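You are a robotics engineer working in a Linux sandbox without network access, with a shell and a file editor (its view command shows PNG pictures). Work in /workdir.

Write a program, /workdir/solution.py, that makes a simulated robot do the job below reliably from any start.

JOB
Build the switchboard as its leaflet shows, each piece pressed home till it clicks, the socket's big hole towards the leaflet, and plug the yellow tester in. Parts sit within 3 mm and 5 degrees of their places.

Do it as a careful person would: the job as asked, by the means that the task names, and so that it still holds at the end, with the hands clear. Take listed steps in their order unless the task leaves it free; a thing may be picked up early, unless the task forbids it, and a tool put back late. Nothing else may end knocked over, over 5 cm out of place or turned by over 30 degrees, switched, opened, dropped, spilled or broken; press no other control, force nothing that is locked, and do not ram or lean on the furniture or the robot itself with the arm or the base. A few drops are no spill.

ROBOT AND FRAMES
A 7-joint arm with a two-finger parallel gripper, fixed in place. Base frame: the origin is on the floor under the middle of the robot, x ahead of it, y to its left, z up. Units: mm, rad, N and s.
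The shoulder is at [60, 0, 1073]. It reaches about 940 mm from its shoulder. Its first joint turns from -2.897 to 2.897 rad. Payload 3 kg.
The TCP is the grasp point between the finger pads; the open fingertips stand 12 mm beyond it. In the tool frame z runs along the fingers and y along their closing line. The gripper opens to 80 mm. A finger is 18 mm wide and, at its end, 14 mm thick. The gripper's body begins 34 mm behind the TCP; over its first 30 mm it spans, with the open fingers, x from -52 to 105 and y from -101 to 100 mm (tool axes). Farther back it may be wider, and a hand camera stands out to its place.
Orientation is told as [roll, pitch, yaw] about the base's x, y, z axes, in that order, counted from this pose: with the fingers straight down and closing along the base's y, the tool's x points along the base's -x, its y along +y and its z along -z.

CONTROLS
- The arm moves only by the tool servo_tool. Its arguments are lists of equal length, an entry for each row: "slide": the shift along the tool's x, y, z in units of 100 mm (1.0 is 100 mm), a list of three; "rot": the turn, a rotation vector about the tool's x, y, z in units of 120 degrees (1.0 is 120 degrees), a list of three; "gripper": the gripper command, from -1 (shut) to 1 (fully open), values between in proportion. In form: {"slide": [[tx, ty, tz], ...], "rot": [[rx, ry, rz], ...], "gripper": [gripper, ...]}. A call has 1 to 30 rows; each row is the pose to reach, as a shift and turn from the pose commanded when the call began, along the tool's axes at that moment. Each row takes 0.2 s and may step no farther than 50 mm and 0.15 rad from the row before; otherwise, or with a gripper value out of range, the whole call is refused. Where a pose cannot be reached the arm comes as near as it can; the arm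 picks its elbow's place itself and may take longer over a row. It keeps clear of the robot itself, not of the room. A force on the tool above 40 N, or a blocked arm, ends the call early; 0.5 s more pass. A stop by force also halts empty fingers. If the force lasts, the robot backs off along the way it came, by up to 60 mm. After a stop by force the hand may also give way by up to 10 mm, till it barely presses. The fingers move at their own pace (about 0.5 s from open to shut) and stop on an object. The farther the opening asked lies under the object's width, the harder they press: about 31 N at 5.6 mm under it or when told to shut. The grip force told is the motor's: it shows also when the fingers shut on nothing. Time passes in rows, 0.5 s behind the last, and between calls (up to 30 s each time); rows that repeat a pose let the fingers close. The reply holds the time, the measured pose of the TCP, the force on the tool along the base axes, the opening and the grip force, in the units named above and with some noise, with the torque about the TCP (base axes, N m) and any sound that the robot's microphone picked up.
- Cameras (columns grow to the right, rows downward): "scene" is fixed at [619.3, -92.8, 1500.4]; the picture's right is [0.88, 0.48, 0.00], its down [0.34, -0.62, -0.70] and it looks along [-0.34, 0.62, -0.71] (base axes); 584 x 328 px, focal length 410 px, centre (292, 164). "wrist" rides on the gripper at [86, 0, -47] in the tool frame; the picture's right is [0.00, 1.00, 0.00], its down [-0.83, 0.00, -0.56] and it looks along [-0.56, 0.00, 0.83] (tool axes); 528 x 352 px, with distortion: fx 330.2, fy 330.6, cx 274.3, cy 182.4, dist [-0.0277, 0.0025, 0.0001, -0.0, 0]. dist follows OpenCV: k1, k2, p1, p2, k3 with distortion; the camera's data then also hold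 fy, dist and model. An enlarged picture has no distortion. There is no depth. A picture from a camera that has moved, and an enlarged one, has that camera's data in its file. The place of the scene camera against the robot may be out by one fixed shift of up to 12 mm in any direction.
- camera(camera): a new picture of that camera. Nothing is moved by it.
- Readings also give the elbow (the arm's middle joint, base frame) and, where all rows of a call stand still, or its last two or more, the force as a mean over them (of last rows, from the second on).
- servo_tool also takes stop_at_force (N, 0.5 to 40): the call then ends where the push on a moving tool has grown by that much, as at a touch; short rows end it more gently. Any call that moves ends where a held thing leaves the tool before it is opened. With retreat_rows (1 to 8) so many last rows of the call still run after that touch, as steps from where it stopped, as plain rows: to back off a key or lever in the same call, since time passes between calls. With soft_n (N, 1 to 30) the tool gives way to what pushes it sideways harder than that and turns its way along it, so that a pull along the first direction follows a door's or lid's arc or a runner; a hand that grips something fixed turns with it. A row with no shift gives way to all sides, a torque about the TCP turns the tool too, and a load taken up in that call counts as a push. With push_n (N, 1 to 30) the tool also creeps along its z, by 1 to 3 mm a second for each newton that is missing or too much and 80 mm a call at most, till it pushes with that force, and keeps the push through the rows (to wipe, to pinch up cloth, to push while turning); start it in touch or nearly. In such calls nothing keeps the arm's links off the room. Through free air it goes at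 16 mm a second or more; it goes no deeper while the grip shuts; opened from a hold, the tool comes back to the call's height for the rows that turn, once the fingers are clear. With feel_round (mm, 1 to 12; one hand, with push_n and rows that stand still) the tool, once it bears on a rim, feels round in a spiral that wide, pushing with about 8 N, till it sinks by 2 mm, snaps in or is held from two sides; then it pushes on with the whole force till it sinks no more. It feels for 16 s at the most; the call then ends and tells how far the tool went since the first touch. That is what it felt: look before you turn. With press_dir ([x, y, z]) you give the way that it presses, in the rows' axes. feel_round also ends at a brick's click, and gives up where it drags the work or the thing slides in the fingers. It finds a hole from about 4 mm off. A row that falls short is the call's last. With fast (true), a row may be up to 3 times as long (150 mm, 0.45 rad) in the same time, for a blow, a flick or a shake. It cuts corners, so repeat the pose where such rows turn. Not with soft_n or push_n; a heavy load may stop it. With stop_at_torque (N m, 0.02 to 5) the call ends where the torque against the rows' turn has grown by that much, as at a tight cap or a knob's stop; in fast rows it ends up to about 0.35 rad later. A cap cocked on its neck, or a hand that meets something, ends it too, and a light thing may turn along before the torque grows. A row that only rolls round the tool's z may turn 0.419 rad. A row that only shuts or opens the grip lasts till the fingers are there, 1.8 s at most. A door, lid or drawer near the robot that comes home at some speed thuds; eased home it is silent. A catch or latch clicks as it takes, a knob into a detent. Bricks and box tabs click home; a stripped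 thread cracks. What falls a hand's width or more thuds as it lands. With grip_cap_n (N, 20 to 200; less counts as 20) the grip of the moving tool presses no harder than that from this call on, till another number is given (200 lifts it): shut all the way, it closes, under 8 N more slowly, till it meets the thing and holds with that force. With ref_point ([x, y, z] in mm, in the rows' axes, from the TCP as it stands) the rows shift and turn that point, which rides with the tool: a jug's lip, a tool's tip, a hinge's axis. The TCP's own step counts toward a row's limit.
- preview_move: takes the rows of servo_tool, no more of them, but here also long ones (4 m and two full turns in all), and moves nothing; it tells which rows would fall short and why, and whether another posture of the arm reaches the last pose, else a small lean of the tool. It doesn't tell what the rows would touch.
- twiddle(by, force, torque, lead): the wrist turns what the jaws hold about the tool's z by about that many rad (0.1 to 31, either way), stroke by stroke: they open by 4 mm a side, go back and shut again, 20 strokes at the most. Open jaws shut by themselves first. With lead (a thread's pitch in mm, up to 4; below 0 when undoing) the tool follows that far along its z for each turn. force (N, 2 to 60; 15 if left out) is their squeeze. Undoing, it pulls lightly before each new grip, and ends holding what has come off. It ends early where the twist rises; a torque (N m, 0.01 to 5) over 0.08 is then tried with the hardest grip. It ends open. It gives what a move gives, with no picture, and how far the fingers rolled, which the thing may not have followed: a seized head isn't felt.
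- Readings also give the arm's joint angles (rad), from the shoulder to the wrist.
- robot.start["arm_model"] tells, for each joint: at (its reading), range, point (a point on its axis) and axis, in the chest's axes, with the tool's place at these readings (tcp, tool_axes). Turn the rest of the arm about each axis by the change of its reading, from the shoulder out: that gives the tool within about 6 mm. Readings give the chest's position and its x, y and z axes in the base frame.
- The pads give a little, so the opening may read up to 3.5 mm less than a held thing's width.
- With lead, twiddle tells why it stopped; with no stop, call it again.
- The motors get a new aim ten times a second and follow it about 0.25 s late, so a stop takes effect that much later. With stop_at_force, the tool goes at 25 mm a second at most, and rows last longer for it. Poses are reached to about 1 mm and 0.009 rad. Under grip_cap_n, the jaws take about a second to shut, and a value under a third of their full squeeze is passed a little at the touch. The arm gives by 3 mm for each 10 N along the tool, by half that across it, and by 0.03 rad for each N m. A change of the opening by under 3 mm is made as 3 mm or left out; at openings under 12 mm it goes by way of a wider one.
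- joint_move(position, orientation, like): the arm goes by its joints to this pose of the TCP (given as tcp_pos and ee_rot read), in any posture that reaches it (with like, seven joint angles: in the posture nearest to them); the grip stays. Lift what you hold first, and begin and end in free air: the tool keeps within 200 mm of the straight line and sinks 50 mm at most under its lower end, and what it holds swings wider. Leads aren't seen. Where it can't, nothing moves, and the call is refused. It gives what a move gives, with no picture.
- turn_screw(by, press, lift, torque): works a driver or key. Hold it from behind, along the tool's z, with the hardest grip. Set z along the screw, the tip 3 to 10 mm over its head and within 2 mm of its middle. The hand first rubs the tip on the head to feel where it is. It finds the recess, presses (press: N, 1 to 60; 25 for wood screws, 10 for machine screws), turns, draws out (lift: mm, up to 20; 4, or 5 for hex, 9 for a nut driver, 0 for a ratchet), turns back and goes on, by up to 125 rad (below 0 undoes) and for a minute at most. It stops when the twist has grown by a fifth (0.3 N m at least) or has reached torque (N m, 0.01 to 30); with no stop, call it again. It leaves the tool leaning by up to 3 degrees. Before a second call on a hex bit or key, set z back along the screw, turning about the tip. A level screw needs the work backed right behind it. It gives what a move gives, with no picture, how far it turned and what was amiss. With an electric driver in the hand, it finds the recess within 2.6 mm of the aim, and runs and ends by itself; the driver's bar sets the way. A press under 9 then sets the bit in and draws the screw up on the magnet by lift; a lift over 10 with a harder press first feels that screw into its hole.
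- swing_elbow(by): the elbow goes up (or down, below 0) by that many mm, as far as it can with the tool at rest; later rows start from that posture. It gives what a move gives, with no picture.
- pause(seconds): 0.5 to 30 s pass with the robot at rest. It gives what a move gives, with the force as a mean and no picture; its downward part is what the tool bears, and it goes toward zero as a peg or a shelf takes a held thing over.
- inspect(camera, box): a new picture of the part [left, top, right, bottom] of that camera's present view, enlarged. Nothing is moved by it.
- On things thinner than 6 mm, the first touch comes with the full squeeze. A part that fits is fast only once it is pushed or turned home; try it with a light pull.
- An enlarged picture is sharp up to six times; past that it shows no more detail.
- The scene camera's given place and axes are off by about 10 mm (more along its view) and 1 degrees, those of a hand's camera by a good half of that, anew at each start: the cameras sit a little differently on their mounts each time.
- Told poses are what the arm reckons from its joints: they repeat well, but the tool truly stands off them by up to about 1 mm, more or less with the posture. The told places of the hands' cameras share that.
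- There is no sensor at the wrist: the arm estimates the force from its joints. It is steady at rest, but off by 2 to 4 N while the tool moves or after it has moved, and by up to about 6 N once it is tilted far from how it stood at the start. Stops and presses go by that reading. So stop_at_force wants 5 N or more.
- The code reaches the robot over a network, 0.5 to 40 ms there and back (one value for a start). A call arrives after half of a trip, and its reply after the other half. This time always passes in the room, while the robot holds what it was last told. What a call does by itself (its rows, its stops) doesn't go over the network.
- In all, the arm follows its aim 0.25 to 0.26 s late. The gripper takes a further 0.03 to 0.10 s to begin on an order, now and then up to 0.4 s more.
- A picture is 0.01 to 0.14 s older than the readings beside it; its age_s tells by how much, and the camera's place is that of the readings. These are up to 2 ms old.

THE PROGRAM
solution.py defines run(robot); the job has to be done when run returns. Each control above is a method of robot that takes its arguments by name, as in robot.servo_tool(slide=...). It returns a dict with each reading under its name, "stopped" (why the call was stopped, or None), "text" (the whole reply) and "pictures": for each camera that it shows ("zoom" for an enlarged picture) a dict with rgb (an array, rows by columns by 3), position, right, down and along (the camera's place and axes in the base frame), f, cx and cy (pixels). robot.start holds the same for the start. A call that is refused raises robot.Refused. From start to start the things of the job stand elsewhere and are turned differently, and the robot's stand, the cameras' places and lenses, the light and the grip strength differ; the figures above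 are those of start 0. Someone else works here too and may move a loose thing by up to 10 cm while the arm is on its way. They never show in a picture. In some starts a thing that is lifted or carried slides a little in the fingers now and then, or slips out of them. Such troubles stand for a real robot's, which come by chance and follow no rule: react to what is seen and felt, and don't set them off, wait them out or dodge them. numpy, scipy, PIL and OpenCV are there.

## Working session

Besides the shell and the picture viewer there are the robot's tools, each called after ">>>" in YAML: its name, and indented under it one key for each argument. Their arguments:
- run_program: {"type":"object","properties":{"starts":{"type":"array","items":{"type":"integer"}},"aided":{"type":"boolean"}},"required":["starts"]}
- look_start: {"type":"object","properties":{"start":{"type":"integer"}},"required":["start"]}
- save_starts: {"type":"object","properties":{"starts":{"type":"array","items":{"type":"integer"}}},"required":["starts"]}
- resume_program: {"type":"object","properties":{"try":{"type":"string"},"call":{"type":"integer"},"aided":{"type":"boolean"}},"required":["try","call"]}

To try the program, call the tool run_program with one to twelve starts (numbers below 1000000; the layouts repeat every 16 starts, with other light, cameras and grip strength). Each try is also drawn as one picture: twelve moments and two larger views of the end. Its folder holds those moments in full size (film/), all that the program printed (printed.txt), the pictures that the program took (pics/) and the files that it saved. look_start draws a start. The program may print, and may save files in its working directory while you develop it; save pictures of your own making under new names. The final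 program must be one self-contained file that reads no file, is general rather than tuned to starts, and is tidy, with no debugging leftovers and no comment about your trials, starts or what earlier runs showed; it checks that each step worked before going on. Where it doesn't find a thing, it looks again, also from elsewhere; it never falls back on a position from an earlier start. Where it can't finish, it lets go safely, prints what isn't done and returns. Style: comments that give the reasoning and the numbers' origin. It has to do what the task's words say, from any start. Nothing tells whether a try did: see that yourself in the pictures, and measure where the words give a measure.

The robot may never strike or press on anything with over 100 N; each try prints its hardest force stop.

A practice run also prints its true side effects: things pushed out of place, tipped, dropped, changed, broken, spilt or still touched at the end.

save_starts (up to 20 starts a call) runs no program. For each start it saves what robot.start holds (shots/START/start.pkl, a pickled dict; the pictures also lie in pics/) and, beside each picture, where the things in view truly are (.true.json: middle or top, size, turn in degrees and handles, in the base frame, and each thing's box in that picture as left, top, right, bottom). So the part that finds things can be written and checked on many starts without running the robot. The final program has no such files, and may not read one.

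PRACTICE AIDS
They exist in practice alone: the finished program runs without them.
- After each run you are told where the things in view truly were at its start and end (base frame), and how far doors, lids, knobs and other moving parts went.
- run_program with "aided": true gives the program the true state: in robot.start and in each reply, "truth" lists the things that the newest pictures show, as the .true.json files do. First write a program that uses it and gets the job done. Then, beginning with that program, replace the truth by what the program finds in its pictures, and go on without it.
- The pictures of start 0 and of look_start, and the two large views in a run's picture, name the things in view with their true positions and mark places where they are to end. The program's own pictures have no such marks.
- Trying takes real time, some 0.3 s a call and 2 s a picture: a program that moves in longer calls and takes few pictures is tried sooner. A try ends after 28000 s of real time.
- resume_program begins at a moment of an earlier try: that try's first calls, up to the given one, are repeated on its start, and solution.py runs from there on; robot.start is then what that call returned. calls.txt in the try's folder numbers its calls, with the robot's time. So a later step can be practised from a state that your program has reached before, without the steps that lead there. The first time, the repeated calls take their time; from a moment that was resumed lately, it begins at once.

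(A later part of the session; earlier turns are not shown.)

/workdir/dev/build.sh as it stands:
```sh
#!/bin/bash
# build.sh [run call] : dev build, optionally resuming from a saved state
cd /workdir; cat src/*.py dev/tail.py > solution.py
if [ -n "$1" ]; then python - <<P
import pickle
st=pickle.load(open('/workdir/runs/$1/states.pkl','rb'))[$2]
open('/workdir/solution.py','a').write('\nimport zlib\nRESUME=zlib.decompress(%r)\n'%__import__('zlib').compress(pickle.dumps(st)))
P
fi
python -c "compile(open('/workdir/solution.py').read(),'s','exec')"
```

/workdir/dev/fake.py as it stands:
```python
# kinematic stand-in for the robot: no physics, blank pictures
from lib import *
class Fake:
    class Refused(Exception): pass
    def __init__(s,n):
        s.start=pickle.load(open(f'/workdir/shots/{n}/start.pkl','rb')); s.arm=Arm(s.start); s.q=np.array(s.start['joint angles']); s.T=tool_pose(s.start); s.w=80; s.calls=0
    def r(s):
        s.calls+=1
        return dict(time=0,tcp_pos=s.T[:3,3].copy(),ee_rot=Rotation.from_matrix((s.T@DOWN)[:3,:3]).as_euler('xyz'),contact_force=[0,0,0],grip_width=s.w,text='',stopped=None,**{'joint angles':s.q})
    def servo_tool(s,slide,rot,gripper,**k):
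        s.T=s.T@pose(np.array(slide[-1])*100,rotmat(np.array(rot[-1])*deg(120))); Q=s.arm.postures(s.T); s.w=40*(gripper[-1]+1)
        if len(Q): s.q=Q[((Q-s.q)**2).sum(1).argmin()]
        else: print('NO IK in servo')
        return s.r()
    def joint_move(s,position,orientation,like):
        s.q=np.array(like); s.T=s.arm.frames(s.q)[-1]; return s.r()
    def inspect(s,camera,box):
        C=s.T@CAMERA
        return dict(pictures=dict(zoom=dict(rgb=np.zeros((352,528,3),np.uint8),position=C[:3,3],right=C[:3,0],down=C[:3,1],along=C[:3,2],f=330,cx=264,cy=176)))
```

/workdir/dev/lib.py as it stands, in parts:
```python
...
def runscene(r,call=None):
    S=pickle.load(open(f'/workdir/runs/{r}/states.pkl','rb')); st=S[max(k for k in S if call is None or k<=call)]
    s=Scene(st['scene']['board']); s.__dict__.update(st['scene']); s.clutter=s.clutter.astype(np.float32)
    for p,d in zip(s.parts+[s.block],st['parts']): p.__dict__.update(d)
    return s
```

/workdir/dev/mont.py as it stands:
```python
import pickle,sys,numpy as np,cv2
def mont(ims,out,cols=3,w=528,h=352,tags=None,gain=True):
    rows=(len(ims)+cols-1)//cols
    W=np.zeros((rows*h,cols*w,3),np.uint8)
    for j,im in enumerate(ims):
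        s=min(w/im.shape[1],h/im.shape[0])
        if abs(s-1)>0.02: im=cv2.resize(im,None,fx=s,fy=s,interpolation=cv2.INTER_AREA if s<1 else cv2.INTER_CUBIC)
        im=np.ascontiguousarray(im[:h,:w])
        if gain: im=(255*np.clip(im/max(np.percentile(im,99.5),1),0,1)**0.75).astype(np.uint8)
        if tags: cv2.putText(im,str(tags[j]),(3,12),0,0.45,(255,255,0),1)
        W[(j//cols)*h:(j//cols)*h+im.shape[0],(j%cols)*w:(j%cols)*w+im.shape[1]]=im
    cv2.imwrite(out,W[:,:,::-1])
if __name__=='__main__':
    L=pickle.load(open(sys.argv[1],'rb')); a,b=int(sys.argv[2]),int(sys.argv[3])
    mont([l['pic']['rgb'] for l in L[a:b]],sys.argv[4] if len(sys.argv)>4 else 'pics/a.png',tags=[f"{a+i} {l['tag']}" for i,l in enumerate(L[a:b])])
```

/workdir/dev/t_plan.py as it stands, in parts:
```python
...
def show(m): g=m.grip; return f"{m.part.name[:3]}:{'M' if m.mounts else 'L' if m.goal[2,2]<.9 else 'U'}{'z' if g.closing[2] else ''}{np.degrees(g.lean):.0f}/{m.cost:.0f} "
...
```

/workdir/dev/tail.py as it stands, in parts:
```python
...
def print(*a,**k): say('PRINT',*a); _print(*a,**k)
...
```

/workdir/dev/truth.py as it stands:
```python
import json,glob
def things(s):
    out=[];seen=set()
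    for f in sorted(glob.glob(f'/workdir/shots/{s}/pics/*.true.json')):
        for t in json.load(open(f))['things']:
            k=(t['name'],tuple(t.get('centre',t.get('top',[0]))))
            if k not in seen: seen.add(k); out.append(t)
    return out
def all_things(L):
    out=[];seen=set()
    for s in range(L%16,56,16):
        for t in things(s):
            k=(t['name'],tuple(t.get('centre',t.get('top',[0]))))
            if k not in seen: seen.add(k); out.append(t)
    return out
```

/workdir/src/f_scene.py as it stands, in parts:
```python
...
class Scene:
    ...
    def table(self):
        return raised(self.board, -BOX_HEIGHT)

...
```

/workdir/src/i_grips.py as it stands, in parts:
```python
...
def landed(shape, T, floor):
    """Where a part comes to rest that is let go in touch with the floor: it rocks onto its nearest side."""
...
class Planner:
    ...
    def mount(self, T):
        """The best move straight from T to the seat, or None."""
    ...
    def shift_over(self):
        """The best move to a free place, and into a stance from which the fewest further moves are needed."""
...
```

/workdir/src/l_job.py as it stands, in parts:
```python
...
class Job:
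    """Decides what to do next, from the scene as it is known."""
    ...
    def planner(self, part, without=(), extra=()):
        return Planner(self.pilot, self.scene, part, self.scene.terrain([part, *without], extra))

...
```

```bash
cd /workdir; cat src/k_handle.py src/l_job.py dev/tail.py
```

```text
# ======================================================================
# Handling
# ======================================================================
class Handler:
    """Picks, sets down and mounts parts; every step is checked, and raises Trouble if it failed."""
    HOVER = 45.0            # from here the camera has the part in the middle of its picture
    PUSH = 30.0             # the firmest push that a push fit is said to need
    # How far a part hangs over its seat for the last look: just clear of all it has to enter.
    LAST_LOOK = {GRID: 12.0, COVER: 24.0, TESTER: 28.0}
    # Nearer to its seat than this a part has entered it, and stays there when it is let go.
    ENTERED = {GRID: 3.5, COVER: 5.0, TESTER: 12.0}
    # Openings at which both fingertips bear on a part's rim and on no button or lamp, and that rim's height.
    PRESS_ON = {GRID: (50.0, GRID_TOP), COVER: (55.0, COVER.high[2]), TESTER: (22.0, TESTER_TOP)}
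    HOME = 1.0              # what the arm can be off by; a part that stands no higher is home

    def __init__(self, hand, pilot, eyes):
        self.hand, self.pilot, self.eyes = hand, pilot, eyes
        self.held = self.grip = self.hold = None        # the part, its pinch and its pose in tool axes
        self.aim = None                                 # the tool pose that the present step works at

    @property
    def scene(self):
        return self.eyes.scene

    def rise(self, height):
        self.pilot.go(raised(self.hand.T, height), step=10)

    def pick(self, part, grip):
        """Take the part up; tells False, having touched nothing, if it lies otherwise than was thought."""
        hand, pilot = self.hand, self.pilot
        pilot.terrain, self.aim = self.scene.terrain(), grip.tool(part.T)
        hand.set_opening(grip.opening)
        pilot.travel(grip.tool(part.T, self.HOVER))
        if not self.eyes.confirm(part):
            if part.examined:
                raise Trouble(f'the {part.name} is not where it was')
            self.eyes.recheck(part)
            return False
        above, tool = grip.tool(part.T, grip.depth + 6), grip.tool(part.T)
        if hand.feel(above, 4) < 2.5:
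            hand.settle(above)
            hand.feel(tool)
        if apart(hand.T, tool)[0] > 2.5:
            raise Trouble(f'the hand met something on the way to the {part.name}')
        hand.set_opening(grip.width - 10)       # twice what the full squeeze needs
        self.held, self.grip = part, grip
        self.hold = shift(y=-(inv(hand.T) @ tool)[1, 3]) @ inv(hand.T) @ part.T       # the jaws centre it
        if not self.grips_well():
            self.release()
            raise Trouble(f'the fingers missed the {part.name}')
        pilot.terrain, pilot.load = self.scene.terrain([part]), apply(self.hold, part.shape.points)
        if hand.feel(pose(grip.tool(part.T, 35)[:3, 3] - tool[:3, 3]) @ hand.T, 5, 15) > 5:
            raise Trouble(f'the {part.name} is caught, or has slipped')
        self.check_grip()
        return True

    def grips_well(self):
        """The pads give, so a held part reads up to 3.5 mm thinner than it is."""
        return -4 < self.hand.opening - self.grip.width < 2.5

    def check_grip(self):
        if not self.grips_well():
            raise Trouble(f'the {self.held.name} is not properly in the fingers')

    def release(self):
        part = self.held
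        part.T, part.examined = self.hand.T @ self.hold, False
        self.hand.set_opening(self.grip.opening)
        self.held, self.pilot.load = None, np.zeros((0, 3))
        self.rise(self.HOVER)

    def _fit_held(self, view):
        """Between flat pads a part can only slide, and turn about the closing line; a round one also rolls.

        One picture tells such moves badly from each other, so the part is taken to be about where
        it was gripped unless another pose meets clearly more of the edges.
        """
        tool, shape = self.hand.T, self.held.shape
        rolls, play = ((0, -0.2, 0.2), 0.1) if shape is TESTER else ((0,), 0.03)

        def fitted(guess, slide, twist):
            fit = Fit(shape, guess, (slide, 0.15, slide, play, twist, play), tool[:3, :3])
            fit_edges([fit], [view], (3, 1.5, 1, 0.6))
            return fit

        fit = fitted(tool @ self.hold, 1, 0.015)
        if fit.support < 0.55:
            slides = (0, -4, 4, -10, 10)
            moved = max((fitted(tool @ shift(x, 0, z) @ turn('y', angle) @ self.hold @ turn('z', roll), 4, 0.12)
                         for x, z, angle, roll in itertools.product(slides, slides, (0, -0.15, 0.15, -0.4, 0.4), rolls)),
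                        key=lambda f: f.support - 0.005 * apart(f.T, fit.guess)[0])
            if moved.support > fit.support + 0.15:
                fit = fitted(moved.T, 1, 0.015)
        return fit

    def look_in_hand(self, target=None):
        """Measure how the part sits in the fingers; with a target on the board, also the board's
        pose in the same picture, so that the camera's errors cancel. Gives the board's pose."""
        hand, scene, part = self.hand, self.scene, self.held
        self.check_grip()
        poses = [hand.T @ self.hold] + ([] if target is None else [target])
        view = self.eyes.picture(np.vstack([apply(T, part.shape.corners) for T in poses]), 15)
        fits = [self._fit_held(view)]
        if target is not None:
            fits.append(Fit(scene.built(), scene.board, (1, 1, 0.7, 0.003, 0.003, 0.005)))
        fit_edges(fits, [view], (2, 1.2, 0.8, 0.6), lens=hand.lens)
        hand.lens.error = hand.lens.expected.copy()
        if fits[0].support < 0.3:
            raise Trouble(f'the {part.name} has shifted in the fingers')
        self.hold = inv(hand.T) @ fits[0].T
        self.pilot.load = apply(self.hold, part.shape.points)
        return fits[-1].T

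    def tool_for(self, T):
        """The tool pose that brings the held part to T. If the part has turned in the fingers,
        the hand may have no room for that."""
        tool, terrain = T @ inv(self.hold), self.pilot.terrain
        if (terrain.room(HAND_SKIN, tool) < 1.5 or terrain.lowest(HAND.corners, tool) < 1
                or self.pilot.posture(tool) is None):
            raise Trouble(f'the {self.held.name} has turned too far in the fingers')
        return tool

    def lower(self, goal, slack):
        """Lower the held part till it touches, at most `slack` mm over its goal, and let it go."""
        part = self.held
        if self.hand.feel(raised(goal, -2) @ inv(self.hold), 1.2, 5) > slack + 2:
            raise Trouble(f'the {part.name} met something on its way to the table')
        self.release()
        part.T = landed(part.shape, part.T, self.scene.table[2, 3])

    def set_down(self, goal):
        self.aim = goal @ inv(self.hold)
        self.pilot.travel(raised(self.aim, 30))
        self.look_in_hand()
        self.hand.settle(raised(self.tool_for(goal), 12))
        self.lower(goal, 6)

    def mount(self, seat):
        """Bring the held part into its seat and press it home."""
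        hand, part = self.hand, self.held
        on_board, clicks = inv(self.scene.board) @ seat, hand.clicks
        lift, entered = self.LAST_LOOK.get(part.shape, 36.0), self.ENTERED.get(part.shape, 9.0)
        self.aim = seat @ inv(self.hold)
        self.pilot.travel(raised(self.aim, lift))
        for _ in range(3):
            hand.settle(raised(seat, lift) @ inv(self.hold))
            seat = self.look_in_hand(seat) @ on_board
            tool = self.tool_for(seat)
            hand.settle(raised(tool, lift - 4))
            if part.shape is COVER:
                # The inner finger stops just short of the modules; the cover drops the rest of the way.
                fingers = apply(tool, self.grip.points())
                hand.feel(raised(tool, self.pilot.terrain.sunk(fingers) + 0.7), 1.5, 5)
                self.check_grip()
                break
            hand.feel(raised(tool, -1), 1.5)
            self.check_grip()
            on_rim = hand.T[2, 3] - tool[2, 3] > entered
            deepest = hand.press(self.PUSH, **({'feel_round': 3} if on_rim else {'soft_n': 3}))
            if hand.clicks > clicks or deepest[2, 3] - tool[2, 3] < entered:
                break
            self.rise(tool[2, 3] + lift - hand.T[2, 3])
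        else:
            raise Trouble(f'the {part.name} does not go in')
        self.release()
        part.T, part.presses = seat, 0
        if hand.clicks == clicks or part.shape is TESTER:
            self.press_home(part, seat, clicks)
        part.T, part.mounted = self.scene.board @ on_board, True

    def press_home(self, part, seat, clicks):
        """Press a part that lies in its seat with the fingertips; `clicks` were heard before it went in."""
        hand, pilot = self.hand, self.pilot
        straddle, height = self.PRESS_ON.get(part.shape, (37.0, FLANGE[1]))
        tools = [seat @ shift(z=height + TIP) @ spin @ DOWN for spin in spun(LEVEL, 180)]
        tool = min(tools, key=lambda T: (pilot.posture(T) is None, apart(T, hand.T)[1]))
        pilot.terrain = self.scene.terrain()
        part.presses += 1
        hand.set_opening(straddle)
        pilot.travel(raised(tool, 30))
        hand.settle(raised(tool, 18))
        hand.feel(raised(tool, -1), 1.5)
        proud = hand.press(self.PUSH)[2, 3] - tool[2, 3]
        self.rise(self.HOVER)
        if proud > (3 if hand.clicks > clicks else 1) * self.HOME:
            raise Trouble(f'the {part.name} does not go home')
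        part.T, part.mounted = seat, True

    def shove(self, shove):
        """Shift a part over the table with the shut fingers, and look where it has got to."""
        hand, pilot, part, tool = self.hand, self.pilot, shove.part, shove.tool
        pilot.terrain, self.aim = self.scene.terrain(), tool
        hand.set_opening(0)
        pilot.travel(raised(tool, self.HOVER))
        part.shoves += 1
        goal, slack = (raised(tool, -4), 8) if shove.on_top else (tool, 2)
        if hand.feel(goal, 2, 5) > slack:
            raise Trouble(f'the hand met something on the way to the {part.name}')
        if shove.on_top:
            hand.line(raised(hand.T, -2))       # some 7 N, by how the arm gives
        start, ahead = hand.T, unit(shove.way)
        hand.feel(pose(shove.way + shove.GAP * ahead) @ start, 3, 12)
        moved = (hand.T - start)[:3, 3] * [1, 1, 0]
        hand.line(pose(2 * (UP if shove.on_top else -ahead)) @ hand.T)
        self.rise(self.HOVER)
        part.T = pose((0.5 if shove.on_top else 0.9) * moved) @ part.T      # it slips or rolls under the fingers
        self.eyes.recheck(part)

    def back_out(self):
        """After trouble: get clear, and lay what is still in the fingers on a free part of the table."""
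        hand, pilot, part = self.hand, self.pilot, self.held
        hand.feel(raised(hand.T, self.HOVER), 5, 20)
        if part is None or hand.opening < hand.asked + 1.5:
            self.held, pilot.load = None, np.zeros((0, 3))
            return
        planner, G = Planner(pilot, self.scene, part, pilot.terrain), inv(self.hold)
        stances = [planner.stance(self.grip, G, rank)[1] for rank in planner.stances()]
        for stance in stances + [pose(R=(T @ self.hold)[:3, :3]) for T in (hand.T, DOWN)]:
            goal = None if stance is None else planner.lay(self.grip, G, stance, hand.T[:3, 3])[1]
            if goal is not None:
                self.aim = goal @ G
                pilot.travel(raised(self.aim, 30))
                self.lower(goal, 22)        # it may hang otherwise than is known
                return
        raise Trouble(f'there is no room to put the {part.name} down')

    def let_go(self):
        """The last resort: lower what is held till it touches, and leave it there."""
        hand = self.hand
        if self.held is not None:
            hand.feel(raised(hand.T, self.scene.table[2, 3] + TIP - hand.T[2, 3]), 5)
            hand.set_opening(self.grip.opening)
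        hand.feel(raised(hand.T, self.HOVER), 5, 20)


# ======================================================================
# The job
# ======================================================================
class Job:
    """Decides what to do next, from the scene as it is known."""
    AWKWARD = 4.0           # a pick that costs more has under 4.5 mm of room and a poor hold
    RISKY = 7.0             # and here next to no room; only then is a shove the surer way
    MOST_STEPS = 70         # ten parts, at the worst shoved, turned twice and mounted, and as many mishaps
    MOST_TROUBLES = 5       # in a row

    def __init__(self, robot):
        self.hand = Hand(robot)
        self.pilot = Pilot(self.hand)
        self.eyes = Surveyor(self.hand, self.pilot)
        self.handler = Handler(self.hand, self.pilot, self.eyes)

    @property
    def scene(self):
        return self.eyes.scene

    def loose(self):
        return [part for part in self.scene.parts if not part.mounted and part.T is not None]

    def planner(self, part, without=(), extra=()):
        return Planner(self.pilot, self.scene, part, self.scene.terrain([part, *without], extra))

    def must_go_early(self, part):
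        """Whether the growing board would run into the part, or bar the hand from it."""
        scene = self.scene
        x, y, z = np.abs(apply(inv(scene.table) @ part.T, part.shape.points)).T
        if ((x < COVER.high[0] + 4) & (y < COVER.high[1] + 4) & (z > BOX_HEIGHT - 6)).any():
            return True
        board = [(other.shape, scene.board @ other.seat) for other in scene.parts[:scene.parts.index(part)]]
        later = self.planner(part, self.loose(), board).ease()
        return later > self.RISKY or (later > self.AWKWARD and later > self.planner(part, self.loose()).ease() + 1)

    def in_seat(self, part):
        """The seat pose that the part lies in without being home, if it does."""
        for seat in self.scene.seats(part):
            x, y, z = (inv(seat) @ part.T)[:3, 3]
            if np.hypot(x, y) < 2.5 and z < 12 and apart(seat, part.T)[1] < 0.15:
                return seat
        return None

    def choose(self, part, may_mount, waiting=()):
        """The next step for the part, or for a neighbour that is in its way, as a function to call."""
        if part.shape is TESTER and not part.examined:      # how it has rolled shows only close up
            return lambda: self.eyes.recheck(part)
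        planner = self.planner(part)
        ease = planner.ease()
        move = (may_mount and planner.mount(part.T)) or planner.shift_over()
        if move is None or ease > self.AWKWARD:
            shove = planner.shove(ease) if part.shape not in REST_HEIGHT and (move is None or ease > self.RISKY) else None
            limit = shove.cost if shove else ease if move else np.inf
            relief = {other: 1.5 + self.planner(part, [other]).ease() for other in self.loose()
                      if other not in (part, *waiting) and other.shape not in REST_HEIGHT
                      and np.linalg.norm(other.middle - part.middle) < part.shape.radius + 100}
            for other in sorted(relief, key=relief.get):
                step = relief[other] < limit and self.choose(other, False, (*waiting, part))
                if step:
                    return step
            if shove:
                return lambda: self.handler.shove(shove) if part.examined else self.eyes.recheck(part)
        return move and (lambda: self.carry_out(move))

    def carry_out(self, move):
        if self.handler.pick(move.part, move.grip):
            (self.handler.mount if move.mounts else self.handler.set_down)(move.goal)

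    def next_step(self):
        part = self.undone()[0]
        if part.shape is GRID:
            for other in self.loose():
                step = other.shape not in REST_HEIGHT and self.must_go_early(other) and self.choose(other, False)
                if step:
                    return step
        if part.T is None:
            raise Trouble(f'the {part.name} is not to be seen')
        seat = self.in_seat(part)
        if seat is not None and part.presses < 2:
            return lambda: self.handler.press_home(part, seat, self.hand.clicks)
        step = self.choose(part, True)
        if not step:
            raise Trouble(f'there is no way to take the {part.name}')
        return step

    def undone(self):
        return [part for part in (self.scene.parts if self.scene else kit()) if not part.mounted]

    def work(self):
        """Step by step; after any trouble the hand gets clear and the table is looked at anew."""
        troubles = 0            # since the last step that went well
        for _ in range(self.MOST_STEPS):
            if not self.undone() or troubles > self.MOST_TROUBLES:
                return
            try:
                if not self.eyes.ready:
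                    self.eyes.first_look(troubles)
                elif troubles:
                    self.handler.back_out()
                    self.eyes.survey(troubles - 1)
                self.handler.aim = None
                self.next_step()()
                troubles = 0
            except (Trouble, self.hand.robot.Refused) as trouble:
                print('Looking again:', trouble)
                troubles += 1
                if self.handler.aim is not None:
                    self.scene.setbacks.append(self.handler.aim)

    def withdraw(self):
        """Put down what is still held, and lift the hand clear."""
        try:
            self.handler.back_out()
        except (Trouble, self.hand.robot.Refused):
            self.handler.let_go()


def run(robot):
    job = Job(robot)
    try:
        job.work()
    finally:
        job.withdraw()
        undone = ', '.join(part.name for part in job.undone())
        print('Not done: ' + undone if undone else 'The switchboard is built.')


import pickle, time, traceback
LOG=[]; SHOTS=[]
np.set_printoptions(precision=2,suppress=True,linewidth=170)
def _overlay(v,things,others=()):
    im=np.ascontiguousarray((255*np.clip(v.rgb/max(np.percentile(v.rgb,99.5),1),0,1)**0.75).astype(np.uint8))
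    for s,T in things:
        i=seen_edges(v,s,T,[t for t in things if t[1] is not T]+list(others))
        h=s.tangents[i]*s.lengths[i,None]*0.2
        for a,b in zip(v.project(apply(T,s.points[i]-h)),v.project(apply(T,s.points[i]+h))):
            cv2.line(im,tuple((a*16).astype(int).tolist()),tuple((b*16).astype(int).tolist()),(255,0,255),1,cv2.LINE_AA,4)
    return im
def shot(tag,things):
    if not LOG: return
    v=LOG[-1]['view']; im=_overlay(v,things)
    cv2.putText(im,tag,(4,14),0,0.5,(255,255,0),1,cv2.LINE_AA); cv2.imwrite('ov_%03d.jpg'%(len(LOG)-1),im[...,::-1]); LOG[-1]['things']=[(NAMES[s],T) for s,T in things]; LOG[-1]['tag']=tag
NAMES={v:k for k,v in list(globals().items()) if isinstance(v,Shape)}
_pic=Hand.picture
def _picture(self,*a,**k):
    v=_pic(self,*a,**k); LOG and LOG[-1].pop('view',0); LOG.append(dict(view=v,pic=dict(rgb=v.rgb,position=v.told[:3,3],right=v.told[:3,0],down=v.told[:3,1],along=v.told[:3,2],f=v.told_f,cx=v.centre[0]+.5,cy=v.centre[1]+.5),T=self.T,opening=self.opening,q=self.q,lens=self.lens.error.copy(),call=CALLS[0])); return v
Hand.picture=_picture
CALLS=[0]
class Spy:
    def __init__(s,r): s.r=r; s.start=r.start; s.Refused=r.Refused
    def __getattr__(s,n):
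        f=getattr(s.r,n)
        def g(**k):
            CALLS[0]+=1; return f(**k)
        return g
def dump():
    pickle.dump([{k:x for k,x in e.items() if k!='view'} for e in LOG],open('log.pkl','wb'))
def state(h,S):
    return dict(call=CALLS[0],lens=h.lens.error.copy(),asked=h.asked,scene={k:(v.astype(np.int16) if k=='clutter' else v) for k,v in S.__dict__.items() if k not in('parts','block')},parts=[{k:v for k,v in p.__dict__.items() if k not in ('shape',)} for p in S.parts+[S.block]])
def restore(h,st):
    S=Scene(st['scene']['board']); S.__dict__.update(st['scene']); S.clutter=S.clutter.astype(np.float32); h.lens.error=st['lens'].copy(); h.lens.freeze(); h.asked=st['asked']
    for p,d in zip(S.parts+[S.block],st['parts']): p.__dict__.update(d)
    return S

def _wrap(cls,name,before=None,after=None):
    f=getattr(cls,name)
    def g(self,*a,**k):
        c=before(self,*a,**k) if before else None
        try: return f(self,*a,**k)
        finally:
            if after: after(self,c,*a,**k)
    setattr(cls,name,g)
JOB=[None]; STATES={}; VERBOSE=[]
def say(*a): open('verbose.txt','a').write(' '.join(str(x) for x in (CALLS[0],f'p{len(LOG)-1}')+a)+'\n')
def loc(p): L=inv(JOB[0].scene.table)@p.T; return f'{apply(L,p.shape.middle).round()} tilt {np.degrees(np.arccos(L[2,2].clip(-1,1))):.0f}'
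def _conf(s,c,p): shot('confirm',[(p.shape,p.T)]); b=max(LAST,key=lambda x:x.support); say(' confirm %.1fmm %.1fd sup %.2f share %.2f'%(apart(c,p.T)[0],np.degrees(apart(c,p.T)[1]),b.support,b.share),'NO' if p.T is c else '')
_wrap(Surveyor,'confirm',lambda s,p:p.T,_conf)
_wrap(Surveyor,'examine',lambda s,p,*a:p.T,lambda s,c,p,*a:(shot('examine',[(p.shape,p.T)]),say(' examine',p.name,loc(p),'%.1fmm %.1fd'%(apart(c,p.T)[0],np.degrees(apart(c,p.T)[1])))) if p.T is not None else say(' examine LOST',p.name))
_fe=fit_edges; FITS=[None]
def fit_edges(fits,*a,**k):
    if k.get('lens') is not None: FITS[0]=fits
    return _fe(fits,*a,**k)
def _lih0(s,*a): FITS[0]=None; return s.hold
def _lih(s,c,*a):
    if FITS[0] is None: return
    f,b=(FITS[0]+[None])[:2]; shot('hand',[(x.shape,x.T) for x in FITS[0] if x and NAMES.setdefault(x.shape,'built')]); R=s.hand.T[:3,:3]; d=np.r_[apply(f.T,f.shape.middle)-apply(s.hand.T@c,f.shape.middle),rotvec(f.T[:3,:3]@(s.hand.T@c)[:3,:3].T)]
    LOG[-1]['prior']=c; say(' inhand',(d[:3]@R).round(1),np.degrees(d[3:]@R).round(1),'sup %.2f'%f.support,*((b.strayed()[:3].round(1),'%.2f'%b.support) if b else ()))
_wrap(Handler,'look_in_hand',_lih0,_lih)
_wrap(Handler,'pick',lambda s,p,g:say('PICK',p.name,loc(p),'xyz'[np.abs(g.closing).argmax()],f'w{g.width:.0f} l{np.degrees(g.lean):.0f} d{g.depth} o{g.opening:.0f}'),lambda s,c,p,g:say(' w',s.hand.opening))
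_wrap(Handler,'shove',lambda s,v:say('SHOVE',v.part.name,loc(v.part),'top' if v.on_top else 'behind',(v.way@s.scene.board[:3,:3]).round()))
_wrap(Handler,'set_down',lambda s,g:say('LAY',(inv(s.scene.table)@g)[:3,3].round()))
_wrap(Handler,'mount',lambda s,g:say('MOUNT'))
_wrap(Handler,'press_home',lambda s,p,*a:say('PRESS',p.name))
_wrap(Handler,'back_out',lambda s:say('BACKOUT'))
_wrap(Surveyor,'_map',None,lambda s,c,v:say('MAP missing',[p.name for p in s.scene.parts+[s.scene.block] if p.T is None]))
_wrap(Hand,'feel',None,lambda s,c,T,*a:say(' feel short',(s.T-T)[:3,3].round(1),'STOP') if s.reading['stopped'] else None)
_hp=Hand.press
def _hp1(s,*a,**k):
    c=s.T; d=_hp(s,*a,**k); say(' press',list(k),(d-c)[:3,3].round(1),'z %.1f'%(inv(JOB[0].scene.board)@d)[2,3],'clicks',s.clicks); return d
Hand.press=_hp1
_si=Sighting.__init__
LAST=[]
def _si1(s,*a,**k): _si(s,*a,**k); LAST.append(s); del LAST[:-7]
Sighting.__init__=_si1
_note0=Hand._note
def _note1(s,r):
    if 'heard' in r['text']: say(' HEARD',r['text'].partition('heard:')[2].split('\n')[0])
    if r['stopped'] and 'as was asked' not in r['stopped']: say(' STOPPED',r['stopped'][:150])
    return _note0(s,r)
Hand._note=_note1
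def _ns(s): STATES[CALLS[0]]=state(s.hand,s.scene); say('--- state')
_wrap(Job,'next_step',_ns)
_print=print
def print(*a,**k): say('PRINT',*a); _print(*a,**k)
_run=run
RESUME=None
def run(robot):
    robot=Spy(robot); init=Job.__init__
    def init2(s,r): init(s,r); JOB[0]=s
    Job.__init__=init2
    if RESUME:
        st=pickle.loads(RESUME); CALLS[0]=st['call']
        def fl(s,*a): s.ready=True; s.scene=restore(s.hand,st); s.pilot.terrain=s.scene.terrain()
        Surveyor.first_look=fl
    try: _run(robot)
    except Exception: traceback.print_exc(file=__import__('sys').stdout); say(traceback.format_exc())
    finally:
        dump(); pickle.dump(STATES,open('states.pkl','wb')); say('peak MB',__import__('resource').getrusage(0).ru_maxrss//1024,'cpu',round(time.process_time()))
```

```bash
cd /workdir/dev; cat data.py | head -30; (timeout 560 python t_plan.py 0 1 2 3 4 5 6 7 > /tmp/p1.txt 2>&1 &) ; timeout 560 python t_plan.py 24 25 26 27 28 29 30 31 > /tmp/p2.txt 2>&1; sleep 5; cat /tmp/p1.txt /tmp/p2.txt
```

```text
from lib import *
import truth
RUNS=sorted(glob.glob('/workdir/runs/011_*')+glob.glob('/workdir/runs/012_*'),key=lambda r:int(r.split('start')[1]))
def load(r):
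    n=int(r.split('start')[1]); L=pickle.load(open(r+'/log.pkl','rb')); lens=Lens()
    views=[View(e['pic'],lens,[(FINGER,e['T']@T) for T in finger_poses(e['opening'])]) for e in L]
    c=r+'/cal.pkl'
    if os.path.exists(c): B,lens.error=pickle.load(open(c,'rb'))
    else:
        f,sc=find_box(views[0],770,views[0].on_level(views[0].centre,770),250)
        f=calibrate(views,f,lens); B=f.T; print(n,'sup',round(f.support,2),B[:3,3].round(1),round(np.degrees(heading(B[:3,0])),2),lens.error)
        pickle.dump((B,lens.error),open(c,'wb'))
    return n,views,B,lens
if __name__=='__main__':
    for r in RUNS:
        if os.path.exists(r+'/cal.pkl'): os.remove(r+'/cal.pkl')
        load(r)
SH={'module grid':GRID,'light switch':SWITCH,'bell button':BELL,'circuit breaker':BREAKER,'pilot lamp module':LAMP,'power switch':POWER,'three-pin module':SOCKET,'cover plate':COVER,'socket tester':TESTER,'pin block':PIN_BLOCK}
def true_poses(r):
    c=r+'/true.pkl'
    if os.path.exists(c): return pickle.load(open(c,'rb'))
    n,views,B,lens=load(r); out=[]
    for t in truth.all_things(n):
        if t['name'] not in SH: continue
        s=SH[t['name']]
        if any(nm==t['name'] and np.linalg.norm(apply(T,s.middle)-t['centre'])<8 for nm,T,_ in out): continue
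        yaw,tilt=deg(t['yaw']),deg(t['tilt'])
        if tilt==0: Rs=[turn('z',yaw)]
        elif s in (COVER,) or (s is TESTER and tilt<1): Rs=[pose(R=rotmat([tilt*np.cos(a),tilt*np.sin(a),0]))@turn('z',yaw) for a in deg(np.arange(0,360,30))]
        elif s is TESTER: Rs=[turn('z',a)@turn('y',tilt)@turn('z',b) for a in deg(np.arange(0,360,30)) for b in deg(np.arange(0,360,45))]
0: tes:L-7/5 fir:U14/5 sec:L7/2 sec:U-14/2 bel:U14/5 cir:U-14/6 pil:U-14/3 pow:U-14/2 soc:U7/4 cov:M7/5 tes:Lz-26/3 tes:Lz-7/2 tes:M46/6  11
1: soc:DRAG[ 0. 40.] tes:DRAG[ -0. -40.] fir:U-26/5 sec:L0/1 sec:U-14/2 bel:L14/5 bel:U-14/3 cir:U-20/5 pil:DRAG[ -0. -95.] pil:U-14/5 pow:U-14/3 cov:M-7/5 tes:Lz7/4 tes:M50/5  20
2: bel:L7/7 tes:Lz7/5 fir:L-7/6 fir:U-14/5 sec:U-14/5 bel:U-26/5 bel:M7/10 cir:U-14/2 pil:U-14/2 pow:U-14/3 soc:M7/7 cov:M7/5 tes:Lz-26/4 tes:Lz-7/3 tes:M46/6  16
3: cir:L20/6 fir:U-14/5 sec:U-14/2 bel:L7/6 bel:U46/4 cir:U-14/2 pil:U-14/2 pow:U-14/2 cov:M7/5 tes:M40/6  7
4: fir:L14/5 fir:U-14/2 sec:L20/3 sec:U-20/3 bel:Lz-20/6 bel:U40/3 cir:U-14/2 pil:U-14/2 pow:U-14/2 soc:U0/3 cov:M0/5  13
5: bel:Lz-26/10 fir:U-20/3 sec:U-14/3 bel:U-14/2 cir:U-14/2 pil:U-14/2 pow:U-14/2 soc:U14/9 cov:M7/5  15
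24: bel:U-26/4 gri:M-14/5 fir:U-14/6 sec:U-26/5 cir:U-14/5 pil:Lz0/4 pil:U-14/2 pow:Lz-14/6 pow:U-14/2 cov:M7/5 tes:Lz-7/4 tes:M46/5  9
25: fir:Lz0/6 fir:U-14/3 bel:L7/5 bel:U-14/3 cir:U-14/2 pil:Lz0/4 pil:U-14/2 pow:U-14/2 cov:M-7/5 tes:Lz-7/4 tes:M50/5  6
26: bel:Lz30/9 fir:U-14/3 sec:U-14/3 bel:U-20/3 cir:U-20/3 pil:U-26/5 pow:U40/5 tes:L-26/4 soc:U20/6 cov:M7/5 tes:M46/5  10
27: fir:U-7/7 sec:L-30/5 sec:U-14/2 bel:U-14/3 cir:U-14/2 pil:U-14/2 pow:U-14/2 cov:M0/6  5
28: pow:PUSH[35. 20.] fir:U-14/7 sec:U-20/3 bel:L7/3 bel:U-14/2 cir:U-14/2 pil:U-14/2 pow:U-30/6 soc:U7/3 cov:M7/5  16
29: bel:L-7/4 fir:U-14/2 sec:U14/4 bel:U-14/3 cir:U-14/3 pil:L-7/2 pil:U-14/2 pow:U-14/2 cov:M7/5  6
30: fir:Lz14/6 fir:U-14/2 soc:U-7/4 bel:Lz0/8 bel:U-14/4 cir:U-20/2 pil:U-20/3 pow:U46/10 cov:M0/5 tes:M50/5  12
31: soc:U-14/6 fir:U-26/7 sec:U40/4 bel:U-30/3 cir:U-7/9 pil:Lz-20/6 pil:U-14/2 pow:U-14/6 cov:M7/5 tes:Lz-7/3 tes:M46/6  16
```

```bash
cd /workdir; dev/build.sh; cat dev/lib.py | sed -n 1,80p; tail -30 runs/017_start35/verbose.txt
```

```text
import glob,sys,pickle,json,os
sys.path.insert(0,'/workdir/dev')
for f in sorted(glob.glob('/workdir/src/*.py')): exec(compile(open(f).read(),f,'exec'))
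from mont import mont
np.set_printoptions(precision=3,suppress=True,linewidth=170)
def overlay(v,things,k=1,others=()):
    im=(255*np.clip(v.rgb/max(np.percentile(v.rgb,99.5),1),0,1)**0.75).astype(np.uint8)
    if k!=1: im=cv2.resize(im,None,fx=k,fy=k,interpolation=cv2.INTER_CUBIC)
    im=np.ascontiguousarray(im)
    for s,T in things:
        i=seen_edges(v,s,T,[t for t in things if t[1] is not T]+list(others))
        h=s.tangents[i]*s.lengths[i,None]*0.25
        for a,b in zip(v.project(apply(T,s.points[i]-h)),v.project(apply(T,s.points[i]+h))):
            cv2.line(im,tuple((((a+.5)*k-.5)*16).astype(int).tolist()),tuple((((b+.5)*k-.5)*16).astype(int).tolist()),(255,0,255),1,cv2.LINE_AA,4)
    return im
PAL=np.array([(150,150,0),(255,150,80),(140,50,30),(30,30,30),(255,255,255),(0,0,255),(0,200,0),(255,0,0),(255,255,0),(255,0,255)],np.float32)
def classes(v): return np.einsum('kij,kc->ijc',np.array(v.odds[:10]),PAL).astype(np.uint8)
def crop(v,things,p,r=45,size=220,others=()):
    im=overlay(v,things,3,others); c=(v.project(np.array(p))+.5)*3; h=r*float(v.scale(np.array(p)))*3
    M=np.array([[size/2/h,0,size/2-c[0]*size/2/h],[0,size/2/h,size/2-c[1]*size/2/h]])
    return cv2.warpAffine(im,M,(size,size),flags=cv2.INTER_LINEAR)
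def runlog(r):
    L=pickle.load(open(f'/workdir/runs/{r}/log.pkl','rb')); out=[]
    for e in L:
        lens=Lens(); lens.error=L[-1]['lens'].copy(); lens.freeze()
        v=View(e['pic'],lens,[(FINGER,e['T']@T) for T in finger_poses(e['opening'])]); v.e=e; out.append(v)
    return out
def runscene(r,call=None):
    S=pickle.load(open(f'/workdir/runs/{r}/states.pkl','rb')); st=S[max(k for k in S if call is None or k<=call)]
    s=Scene(st['scene']['board']); s.__dict__.update(st['scene']); s.clutter=s.clutter.astype(np.float32)
    for p,d in zip(s.parts+[s.block],st['parts']): p.__dict__.update(d)
    return s
197 p31 PRINT Looking again: the first light switch has turned too far in the fingers
197 p31 BACKOUT
199 p31  STOPPED the held thing left the tool; the commanded pose is now the measured one
199 p31 PRINT Looking again: a move was stopped: the held thing left the tool; the commanded pose is now the measured one
199 p31 BACKOUT
237 p40  examine tester [136. 128.  22.] tilt 27 26.2mm 170.2d
250 p43  examine first light switch [  56. -226.   19.] tilt 179 2.0mm 4.6d
250 p43 MAP missing []
250 p43 --- state
250 p43 PICK power switch [ -27. -224.   10.] tilt 83 y w45 l-14 d19 o59
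256 p44  confirm 1.6mm 1.6d sup 0.77 share 0.90 
263 p44  w 44.4
263 p44 LAY [ -47. -248.    2.]
268 p45  inhand [-0.1  0.  -2.4] [  0.4 -15.5   0. ] sup 0.71
268 p45 PRINT Looking again: the power switch has turned too far in the fingers
268 p45 BACKOUT
273 p45  feel short [ 0.3 -0.2  7.7] STOP
313 p54  examine tester [137. 128.  21.] tilt 28 1.7mm 2.3d
313 p54 MAP missing []
313 p54 --- state
313 p54 PRINT Looking again: there is no way to take the first light switch
313 p54 BACKOUT
357 p63  examine tester [137. 128.  22.] tilt 28 0.5mm 1.9d
370 p66  examine first light switch [  56. -226.   19.] tilt 180 0.7mm 1.9d
377 p69  examine LOST circuit breaker
377 p69 MAP missing ['circuit breaker']
377 p69 --- state
377 p69 PRINT Looking again: there is no way to take the first light switch
377 p69 BACKOUT
378 p69 PRINT Not done: first light switch, second light switch, bell button, circuit breaker, pilot lamp, power switch, socket, cover, tester
```

```bash
cd /workdir; dev/e <<'E'
from fake import *
from lib import *
import t_plan
S=runscene('017_start35',313); J=Job(Fake(35)); J.eyes.scene=S
p=S.parts[1]
for k in range(3):
    pl=J.planner(p); m=pl.mount(p.T) or pl.shift_over(); print(m and t_plan.show(m))
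    if not m or m.mounts: break
    p.T=landed(p.shape,m.goal,S.table[2,3])
E
```

```text
fir:L-14/4 
fir:U-14/3 
fir:M0/2 
```

>>> run_program:
  starts: [33,34,36,37,39,40]

```text
start 33: the program ran to its end; ended at 1446 s after 764 calls; force stops 0; side effects: none; picture: runs/018_start33/film.png
truly, at the start (base frame, mm): module grid middle [673.0, 321.0, 737.0], turned 4.0 degrees; light switch middle [468.0, 31.0, 731.0], turned 10.0 degrees; light switch middle [500.0, 274.0, 731.0], turned -126.0 degrees; bell button middle [589.0, 170.0, 731.0], turned 141.0 degrees; circuit breaker middle [422.0, 88.0, 731.0], turned -88.0 degrees; pilot lamp module middle [574.0, 63.0, 731.0], turned 83.0 degrees; power switch middle [497.0, 113.0, 731.0], turned 140.0 degrees; three-pin module middle [750.0, 106.0, 735.0], turned -168.0 degrees; cover plate middle [637.0, -170.0, 729.0], turned -178.0 degrees; socket tester middle [586.0, 17.0, 741.0], turned 155.0 degrees
truly, at the end (base frame, mm): module grid middle [669.0, 116.0, 773.0], turned 91.0 degrees; light switch middle [500.0, 274.0, 731.0], turned -126.0 degrees; bell button middle [589.0, 170.0, 731.0], turned 141.0 degrees; circuit breaker middle [422.0, 88.0, 731.0], turned -88.0 degrees; pilot lamp module middle [454.0, -68.0, 737.0], turned 120.0 degrees; power switch middle [497.0, 113.0, 731.0], turned 140.0 degrees; three-pin module middle [455.0, 199.0, 735.0], turned -161.0 degrees; cover plate middle [637.0, -170.0, 729.0], turned -178.0 degrees; socket tester middle [533.0, -26.0, 742.0], turned 48.0 degrees; plate rest middle [670.0, -125.0, 723.0], turned -90.0 degrees; valve body middle [611.0, -320.0, 740.0], turned -90.0 degrees; pin block middle [785.0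, 5.0, 731.0], turned -90.0 degrees; diaphragm middle [715.0, -285.0, 728.0], turned -90.0 degrees; plunger guide middle [785.0, -285.0, 746.0], turned -90.0 degrees; diaphragm middle [715.0, -345.0, 728.0], turned -90.0 degrees; plunger guide middle [785.0, -360.0, 746.0], turned -90.0 degrees
Looking again: a move was stopped: the held thing left the tool; the commanded pose is now the measured one
Looking again: the grid is not to be seen
Looking again: the grid is not to be seen
Looking again: the grid is not to be seen
Looking again: the first light switch does not go home
Looking again: the first light switch is not to be seen
Looking again: there is no way to take the first light switch
Looking again: the hand met something on the way to the first light switch
Looking again: the first light switch is not to be seen
Looking again: the first light switch is not to be seen
Looking again: the hand met something on the way to the first light switch
Looking again: the first light switch is not to be seen
Not done: first light switch, second light switch, bell button, circuit breaker, pilot lamp, power switch, socket, cover, tester

start 34: the program ran to its end; ended at 1207 s after 824 calls; force stops 0; side effects: none; picture: runs/018_start34/film.png
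truly, at the start (base frame, mm): module grid middle [725.0, 350.0, 737.0], turned -4.0 degrees; light switch middle [614.0, 149.0, 731.0], turned -157.0 degrees; bell button middle [798.0, 215.0, 731.0], turned -25.0 degrees; pilot lamp module middle [540.0, 163.0, 731.0], turned 5.0 degrees; power switch middle [525.0, 43.0, 731.0], turned -39.0 degrees; three-pin module middle [837.0, 128.0, 735.0], turned -85.0 degrees; cover plate middle [573.0, -58.0, 730.0], turned -5.0 degrees; socket tester middle [799.0, 86.0, 741.0], turned -168.0 degrees; valve body middle [661.0, -270.0, 740.0], turned -90.0 degrees; plunger middle [605.0, -390.0, 739.0], turned -90.0 degrees; plate rest middle [720.0, -75.0, 723.0], turned -90.0 degrees; plunger middle [605.0, -430.0, 739.0], turned -90.0 degrees
truly, at the end (base frame, mm): module grid middle [720.0, 145.0, 773.0], turned -90.0 degrees; light switch middle [720.0, 202.0, 772.0], turned -90.0 degrees; light switch middle [720.0, 225.0, 772.0], turned -90.0 degrees; bell button middle [720.0, 179.0, 771.0], turned -90.0 degrees; circuit breaker middle [720.0, 156.0, 771.0], turned 90.0 degrees; pilot lamp module middle [720.0, 134.0, 771.0], turned 90.0 degrees; power switch middle [720.0, 111.0, 772.0], turned -90.0 degrees; three-pin module middle [720.0, 77.0, 770.0], turned -91.0 degrees; cover plate middle [720.0, 145.0, 777.0], turned 90.0 degrees; socket tester middle [720.0, 77.0, 789.0], turned -91.0 degrees; pin block middle [837.0, 55.0, 731.0], turned -93.0 degrees; plate rest middle [720.0, -75.0, 723.0], turned -90.0 degrees; switchboard leaflet middle [988.0, 71.0, 853.0], turned -94.0 degrees; plate rest middle [725.0, 350.0, 727.0], turned -94.0 degrees; diaphragm middle [765.0, -235.0, 728.0], turned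 -90.0 degrees; plunger guide middle [835.0, -235.0, 746.0], turned -90.0 degrees
Looking again: there is no free way for the arm
Looking again: the hand met something on the way to the socket
Looking again: the cover is caught, or has slipped
The switchboard is built.

start 36: the program ran to its end; ended at 938 s after 668 calls; force stops 0; side effects: none; picture: runs/018_start36/film.png
truly, at the start (base frame, mm): module grid middle [689.0, 400.0, 737.0], turned -1.0 degrees; light switch middle [573.0, 247.0, 731.0], turned -162.0 degrees; light switch middle [787.0, 285.0, 731.0], turned -137.0 degrees; bell button middle [590.0, 95.0, 731.0], turned 111.0 degrees; circuit breaker middle [489.0, 330.0, 731.0], turned 48.0 degrees; pilot lamp module middle [477.0, 191.0, 731.0], turned 57.0 degrees; power switch middle [458.0, 71.0, 731.0], turned -165.0 degrees; three-pin module middle [760.0, 193.0, 735.0], turned -127.0 degrees; cover plate middle [701.0, -55.0, 732.0], turned 18.0 degrees; socket tester middle [765.0, 112.0, 747.0], turned -117.0 degrees; plate rest middle [689.0, 400.0, 727.0], turned -91.0 degrees
truly, at the end (base frame, mm): module grid middle [670.0, 195.0, 773.0], turned -90.0 degrees; light switch middle [670.0, 252.0, 772.0], turned 90.0 degrees; light switch middle [670.0, 275.0, 772.0], turned -90.0 degrees; bell button middle [670.0, 229.0, 771.0], turned -90.0 degrees; circuit breaker middle [670.0, 206.0, 771.0], turned 90.0 degrees; pilot lamp module middle [670.0, 183.0, 771.0], turned 90.0 degrees; power switch middle [670.0, 161.0, 772.0], turned -90.0 degrees; three-pin module middle [670.0, 126.0, 770.0], turned -90.0 degrees; cover plate middle [670.0, 195.0, 777.0], turned -90.0 degrees; socket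 tester middle [670.0, 126.0, 789.0], turned -90.0 degrees; pin block middle [765.0, 112.0, 731.0], turned -117.0 degrees; plate rest middle [701.0, -55.0, 723.0], turned -72.0 degrees; switchboard leaflet middle [934.0, 256.0, 853.0], turned -91.0 degrees; plate rest middle [689.0, 400.0, 727.0], turned -91.0 degrees; diaphragm middle [715.0, -185.0, 728.0], turned -90.0 degrees; plunger guide middle [785.0, -185.0, 746.0], turned -90.0 degrees
Looking again: the first light switch has turned too far in the fingers
The switchboard is built.

start 37: the program ran to its end; ended at 1329 s after 847 calls; force stops 1, the hardest at 40 N; side effects: none; picture: runs/018_start37/film.png
truly, at the start (base frame, mm): module grid middle [253.0, 676.0, 737.0], turned 54.0 degrees; light switch middle [341.0, 469.0, 731.0], turned -108.0 degrees; circuit breaker middle [462.0, 365.0, 731.0], turned -155.0 degrees; pilot lamp module middle [393.0, 540.0, 731.0], turned 56.0 degrees; power switch middle [417.0, 429.0, 731.0], turned 55.0 degrees; three-pin module middle [556.0, 667.0, 735.0], turned -127.0 degrees; cover plate middle [633.0, 456.0, 732.0], turned 45.0 degrees; socket tester middle [588.0, 607.0, 745.0], turned 136.0 degrees; plunger middle [774.0, 152.0, 739.0], turned -45.0 degrees; valve body middle [729.0, 277.0, 740.0], turned -45.0 degrees; plunger middle [803.0, 124.0, 739.0], turned -45.0 degrees; red terminal cap middle [834.0, 92.0, 738.0], turned -45.0 degrees; small parts board middle [834.0, 92.0, 727.0], turned -45.0 degrees
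truly, at the end (base frame, mm): module grid middle [477.0, 612.0, 773.0], turned -45.0 degrees; light switch middle [437.0, 652.0, 772.0], turned -45.0 degrees; light switch middle [421.0, 668.0, 772.0], turned 135.0 degrees; bell button middle [453.0, 636.0, 771.0], turned 134.0 degrees; circuit breaker middle [469.0, 620.0, 772.0], turned -45.0 degrees; pilot lamp module middle [486.0, 604.0, 771.0], turned 135.0 degrees; power switch middle [502.0, 588.0, 772.0], turned -45.0 degrees; three-pin module middle [526.0, 563.0, 770.0], turned -45.0 degrees; cover plate middle [477.0, 612.0, 777.0], turned 135.0 degrees; socket tester middle [526.0, 563.0, 789.0], turned -45.0 degrees; pin block middle [625.0, 626.0, 731.0], turned -44.0 degrees; plate rest middle [633.0, 456.0, 723.0], turned -45.0 degrees; switchboard leaflet middle [649.0, 804.0, 853.0], turned -46.0 degrees; plate rest middle [253.0, 676.0, 727.0], turned -36.0 degrees; plunger guide middle [827.0, 424.0, 746.0], turned -45.0 degrees; valve body middle [729.0, 277.0, 740.0], turned -45.0 degrees
Looking again: the power switch has turned too far in the fingers
Looking again: the tester does not go in
Looking again: the tester does not go in
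The switchboard is built.

start 39: the program ran to its end; ended at 1390 s after 947 calls; force stops 0; side effects: none; picture: runs/018_start39/film.png
truly, at the start (base frame, mm): module grid middle [694.0, 500.0, 737.0], turned 1.0 degrees; light switch middle [746.0, 365.0, 731.0], turned 0.0 degrees; light switch middle [801.0, 347.0, 731.0], turned 116.0 degrees; bell button middle [524.0, 319.0, 731.0], turned -126.0 degrees; circuit breaker middle [563.0, 385.0, 731.0], turned -99.0 degrees; pilot lamp module middle [582.0, 247.0, 731.0], turned 10.0 degrees; power switch middle [468.0, 249.0, 731.0], turned 81.0 degrees; three-pin module middle [798.0, 270.0, 735.0], turned -91.0 degrees; cover plate middle [629.0, 38.0, 732.0], turned 175.0 degrees; socket tester middle [565.0, 141.0, 741.0], turned 49.0 degrees; plate rest middle [681.0, 37.0, 723.0], turned -93.0 degrees; pin block middle [785.0, 205.0, 731.0], turned -90.0 degrees
truly, at the end (base frame, mm): module grid middle [670.0, 295.0, 773.0], turned -90.0 degrees; light switch middle [670.0, 352.0, 772.0], turned 90.0 degrees; light switch middle [670.0, 375.0, 772.0], turned -90.0 degrees; bell button middle [670.0, 329.0, 771.0], turned -91.0 degrees; circuit breaker middle [670.0, 306.0, 771.0], turned -90.0 degrees; pilot lamp module middle [670.0, 284.0, 771.0], turned -90.0 degrees; power switch middle [670.0, 261.0, 772.0], turned 90.0 degrees; three-pin module middle [670.0, 227.0, 770.0], turned -90.0 degrees; cover plate middle [670.0, 295.0, 777.0], turned 90.0 degrees; socket tester middle [670.0, 227.0, 789.0], turned -90.0 degrees; pin block middle [785.0, 205.0, 731.0], turned -90.0 degrees; plate rest middle [681.0, 37.0, 723.0], turned -93.0 degrees; switchboard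 leaflet middle [941.0, 290.0, 853.0], turned -90.0 degrees; plate rest middle [694.0, 500.0, 727.0], turned -89.0 degrees; diaphragm middle [715.0, -85.0, 728.0], turned -90.0 degrees; plunger guide middle [785.0, -85.0, 746.0], turned -90.0 degrees
Looking again: the grid does not go in
Looking again: the second light switch has turned too far in the fingers
Looking again: the second light switch has turned too far in the fingers
Looking again: the cover does not go home
Looking again: the cover does not go home
The switchboard is built.

start 40: the program ran to its end; ended at 880 s after 655 calls; force stops 0; side effects: none; picture: runs/018_start40/film.png
truly, at the start (base frame, mm): module grid middle [752.0, 526.0, 737.0], turned -5.0 degrees; light switch middle [640.0, 337.0, 731.0], turned 25.0 degrees; light switch middle [750.0, 81.0, 731.0], turned 106.0 degrees; bell button middle [814.0, 400.0, 737.0], turned -63.0 degrees; pilot lamp module middle [515.0, 301.0, 731.0], turned -176.0 degrees; power switch middle [636.0, 256.0, 731.0], turned 126.0 degrees; three-pin module middle [532.0, 235.0, 735.0], turned 80.0 degrees; cover plate middle [500.0, 71.0, 730.0], turned -149.0 degrees; socket tester middle [796.0, 156.0, 741.0], turned 4.0 degrees; plate rest middle [615.0, 95.0, 723.0], turned -81.0 degrees; valve body middle [661.0, -120.0, 740.0], turned -90.0 degrees; plunger middle [605.0, -240.0, 739.0], turned -90.0 degrees; diaphragm middle [765.0, -85.0, 728.0], turned -90.0 degrees; plunger middle [605.0, -280.0, 739.0], turned -90.0 degrees; diaphragm middle [765.0, -145.0, 728.0], turned -90.0 degrees; red terminal cap middle [605.0, -325.0, 738.0], turned -90.0 degrees
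truly, at the end (base frame, mm): module grid middle [720.0, 295.0, 773.0], turned -90.0 degrees; light switch middle [720.0, 375.0, 772.0], turned -90.0 degrees; light switch middle [720.0, 352.0, 772.0], turned 90.0 degrees; bell button middle [720.0, 329.0, 771.0], turned -90.0 degrees; circuit breaker middle [720.0, 306.0, 771.0], turned 90.0 degrees; pilot lamp module middle [720.0, 283.0, 771.0], turned -90.0 degrees; power switch middle [721.0, 261.0, 772.0], turned 90.0 degrees; three-pin module middle [720.0, 226.0, 770.0], turned -90.0 degrees; cover plate middle [720.0, 295.0, 777.0], turned 90.0 degrees; socket tester middle [720.0, 226.0, 789.0], turned -90.0 degrees; pin block middle [835.0, 205.0, 731.0], turned -90.0 degrees; plate rest middle [615.0, 94.0, 723.0], turned -81.0 degrees; switchboard leaflet middle [991.0, 290.0, 853.0], turned -90.0 degrees; plate rest middle [752.0, 526.0, 727.0], turned -95.0 degrees; diaphragm middle [765.0, -85.0, 728.0], turned -90.0 degrees; plunger guide middle [835.0, -85.0, 746.0], turned -90.0 degrees
Looking again: a move was stopped: the held thing left the tool; the commanded pose is now the measured one
The switchboard is built.
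```

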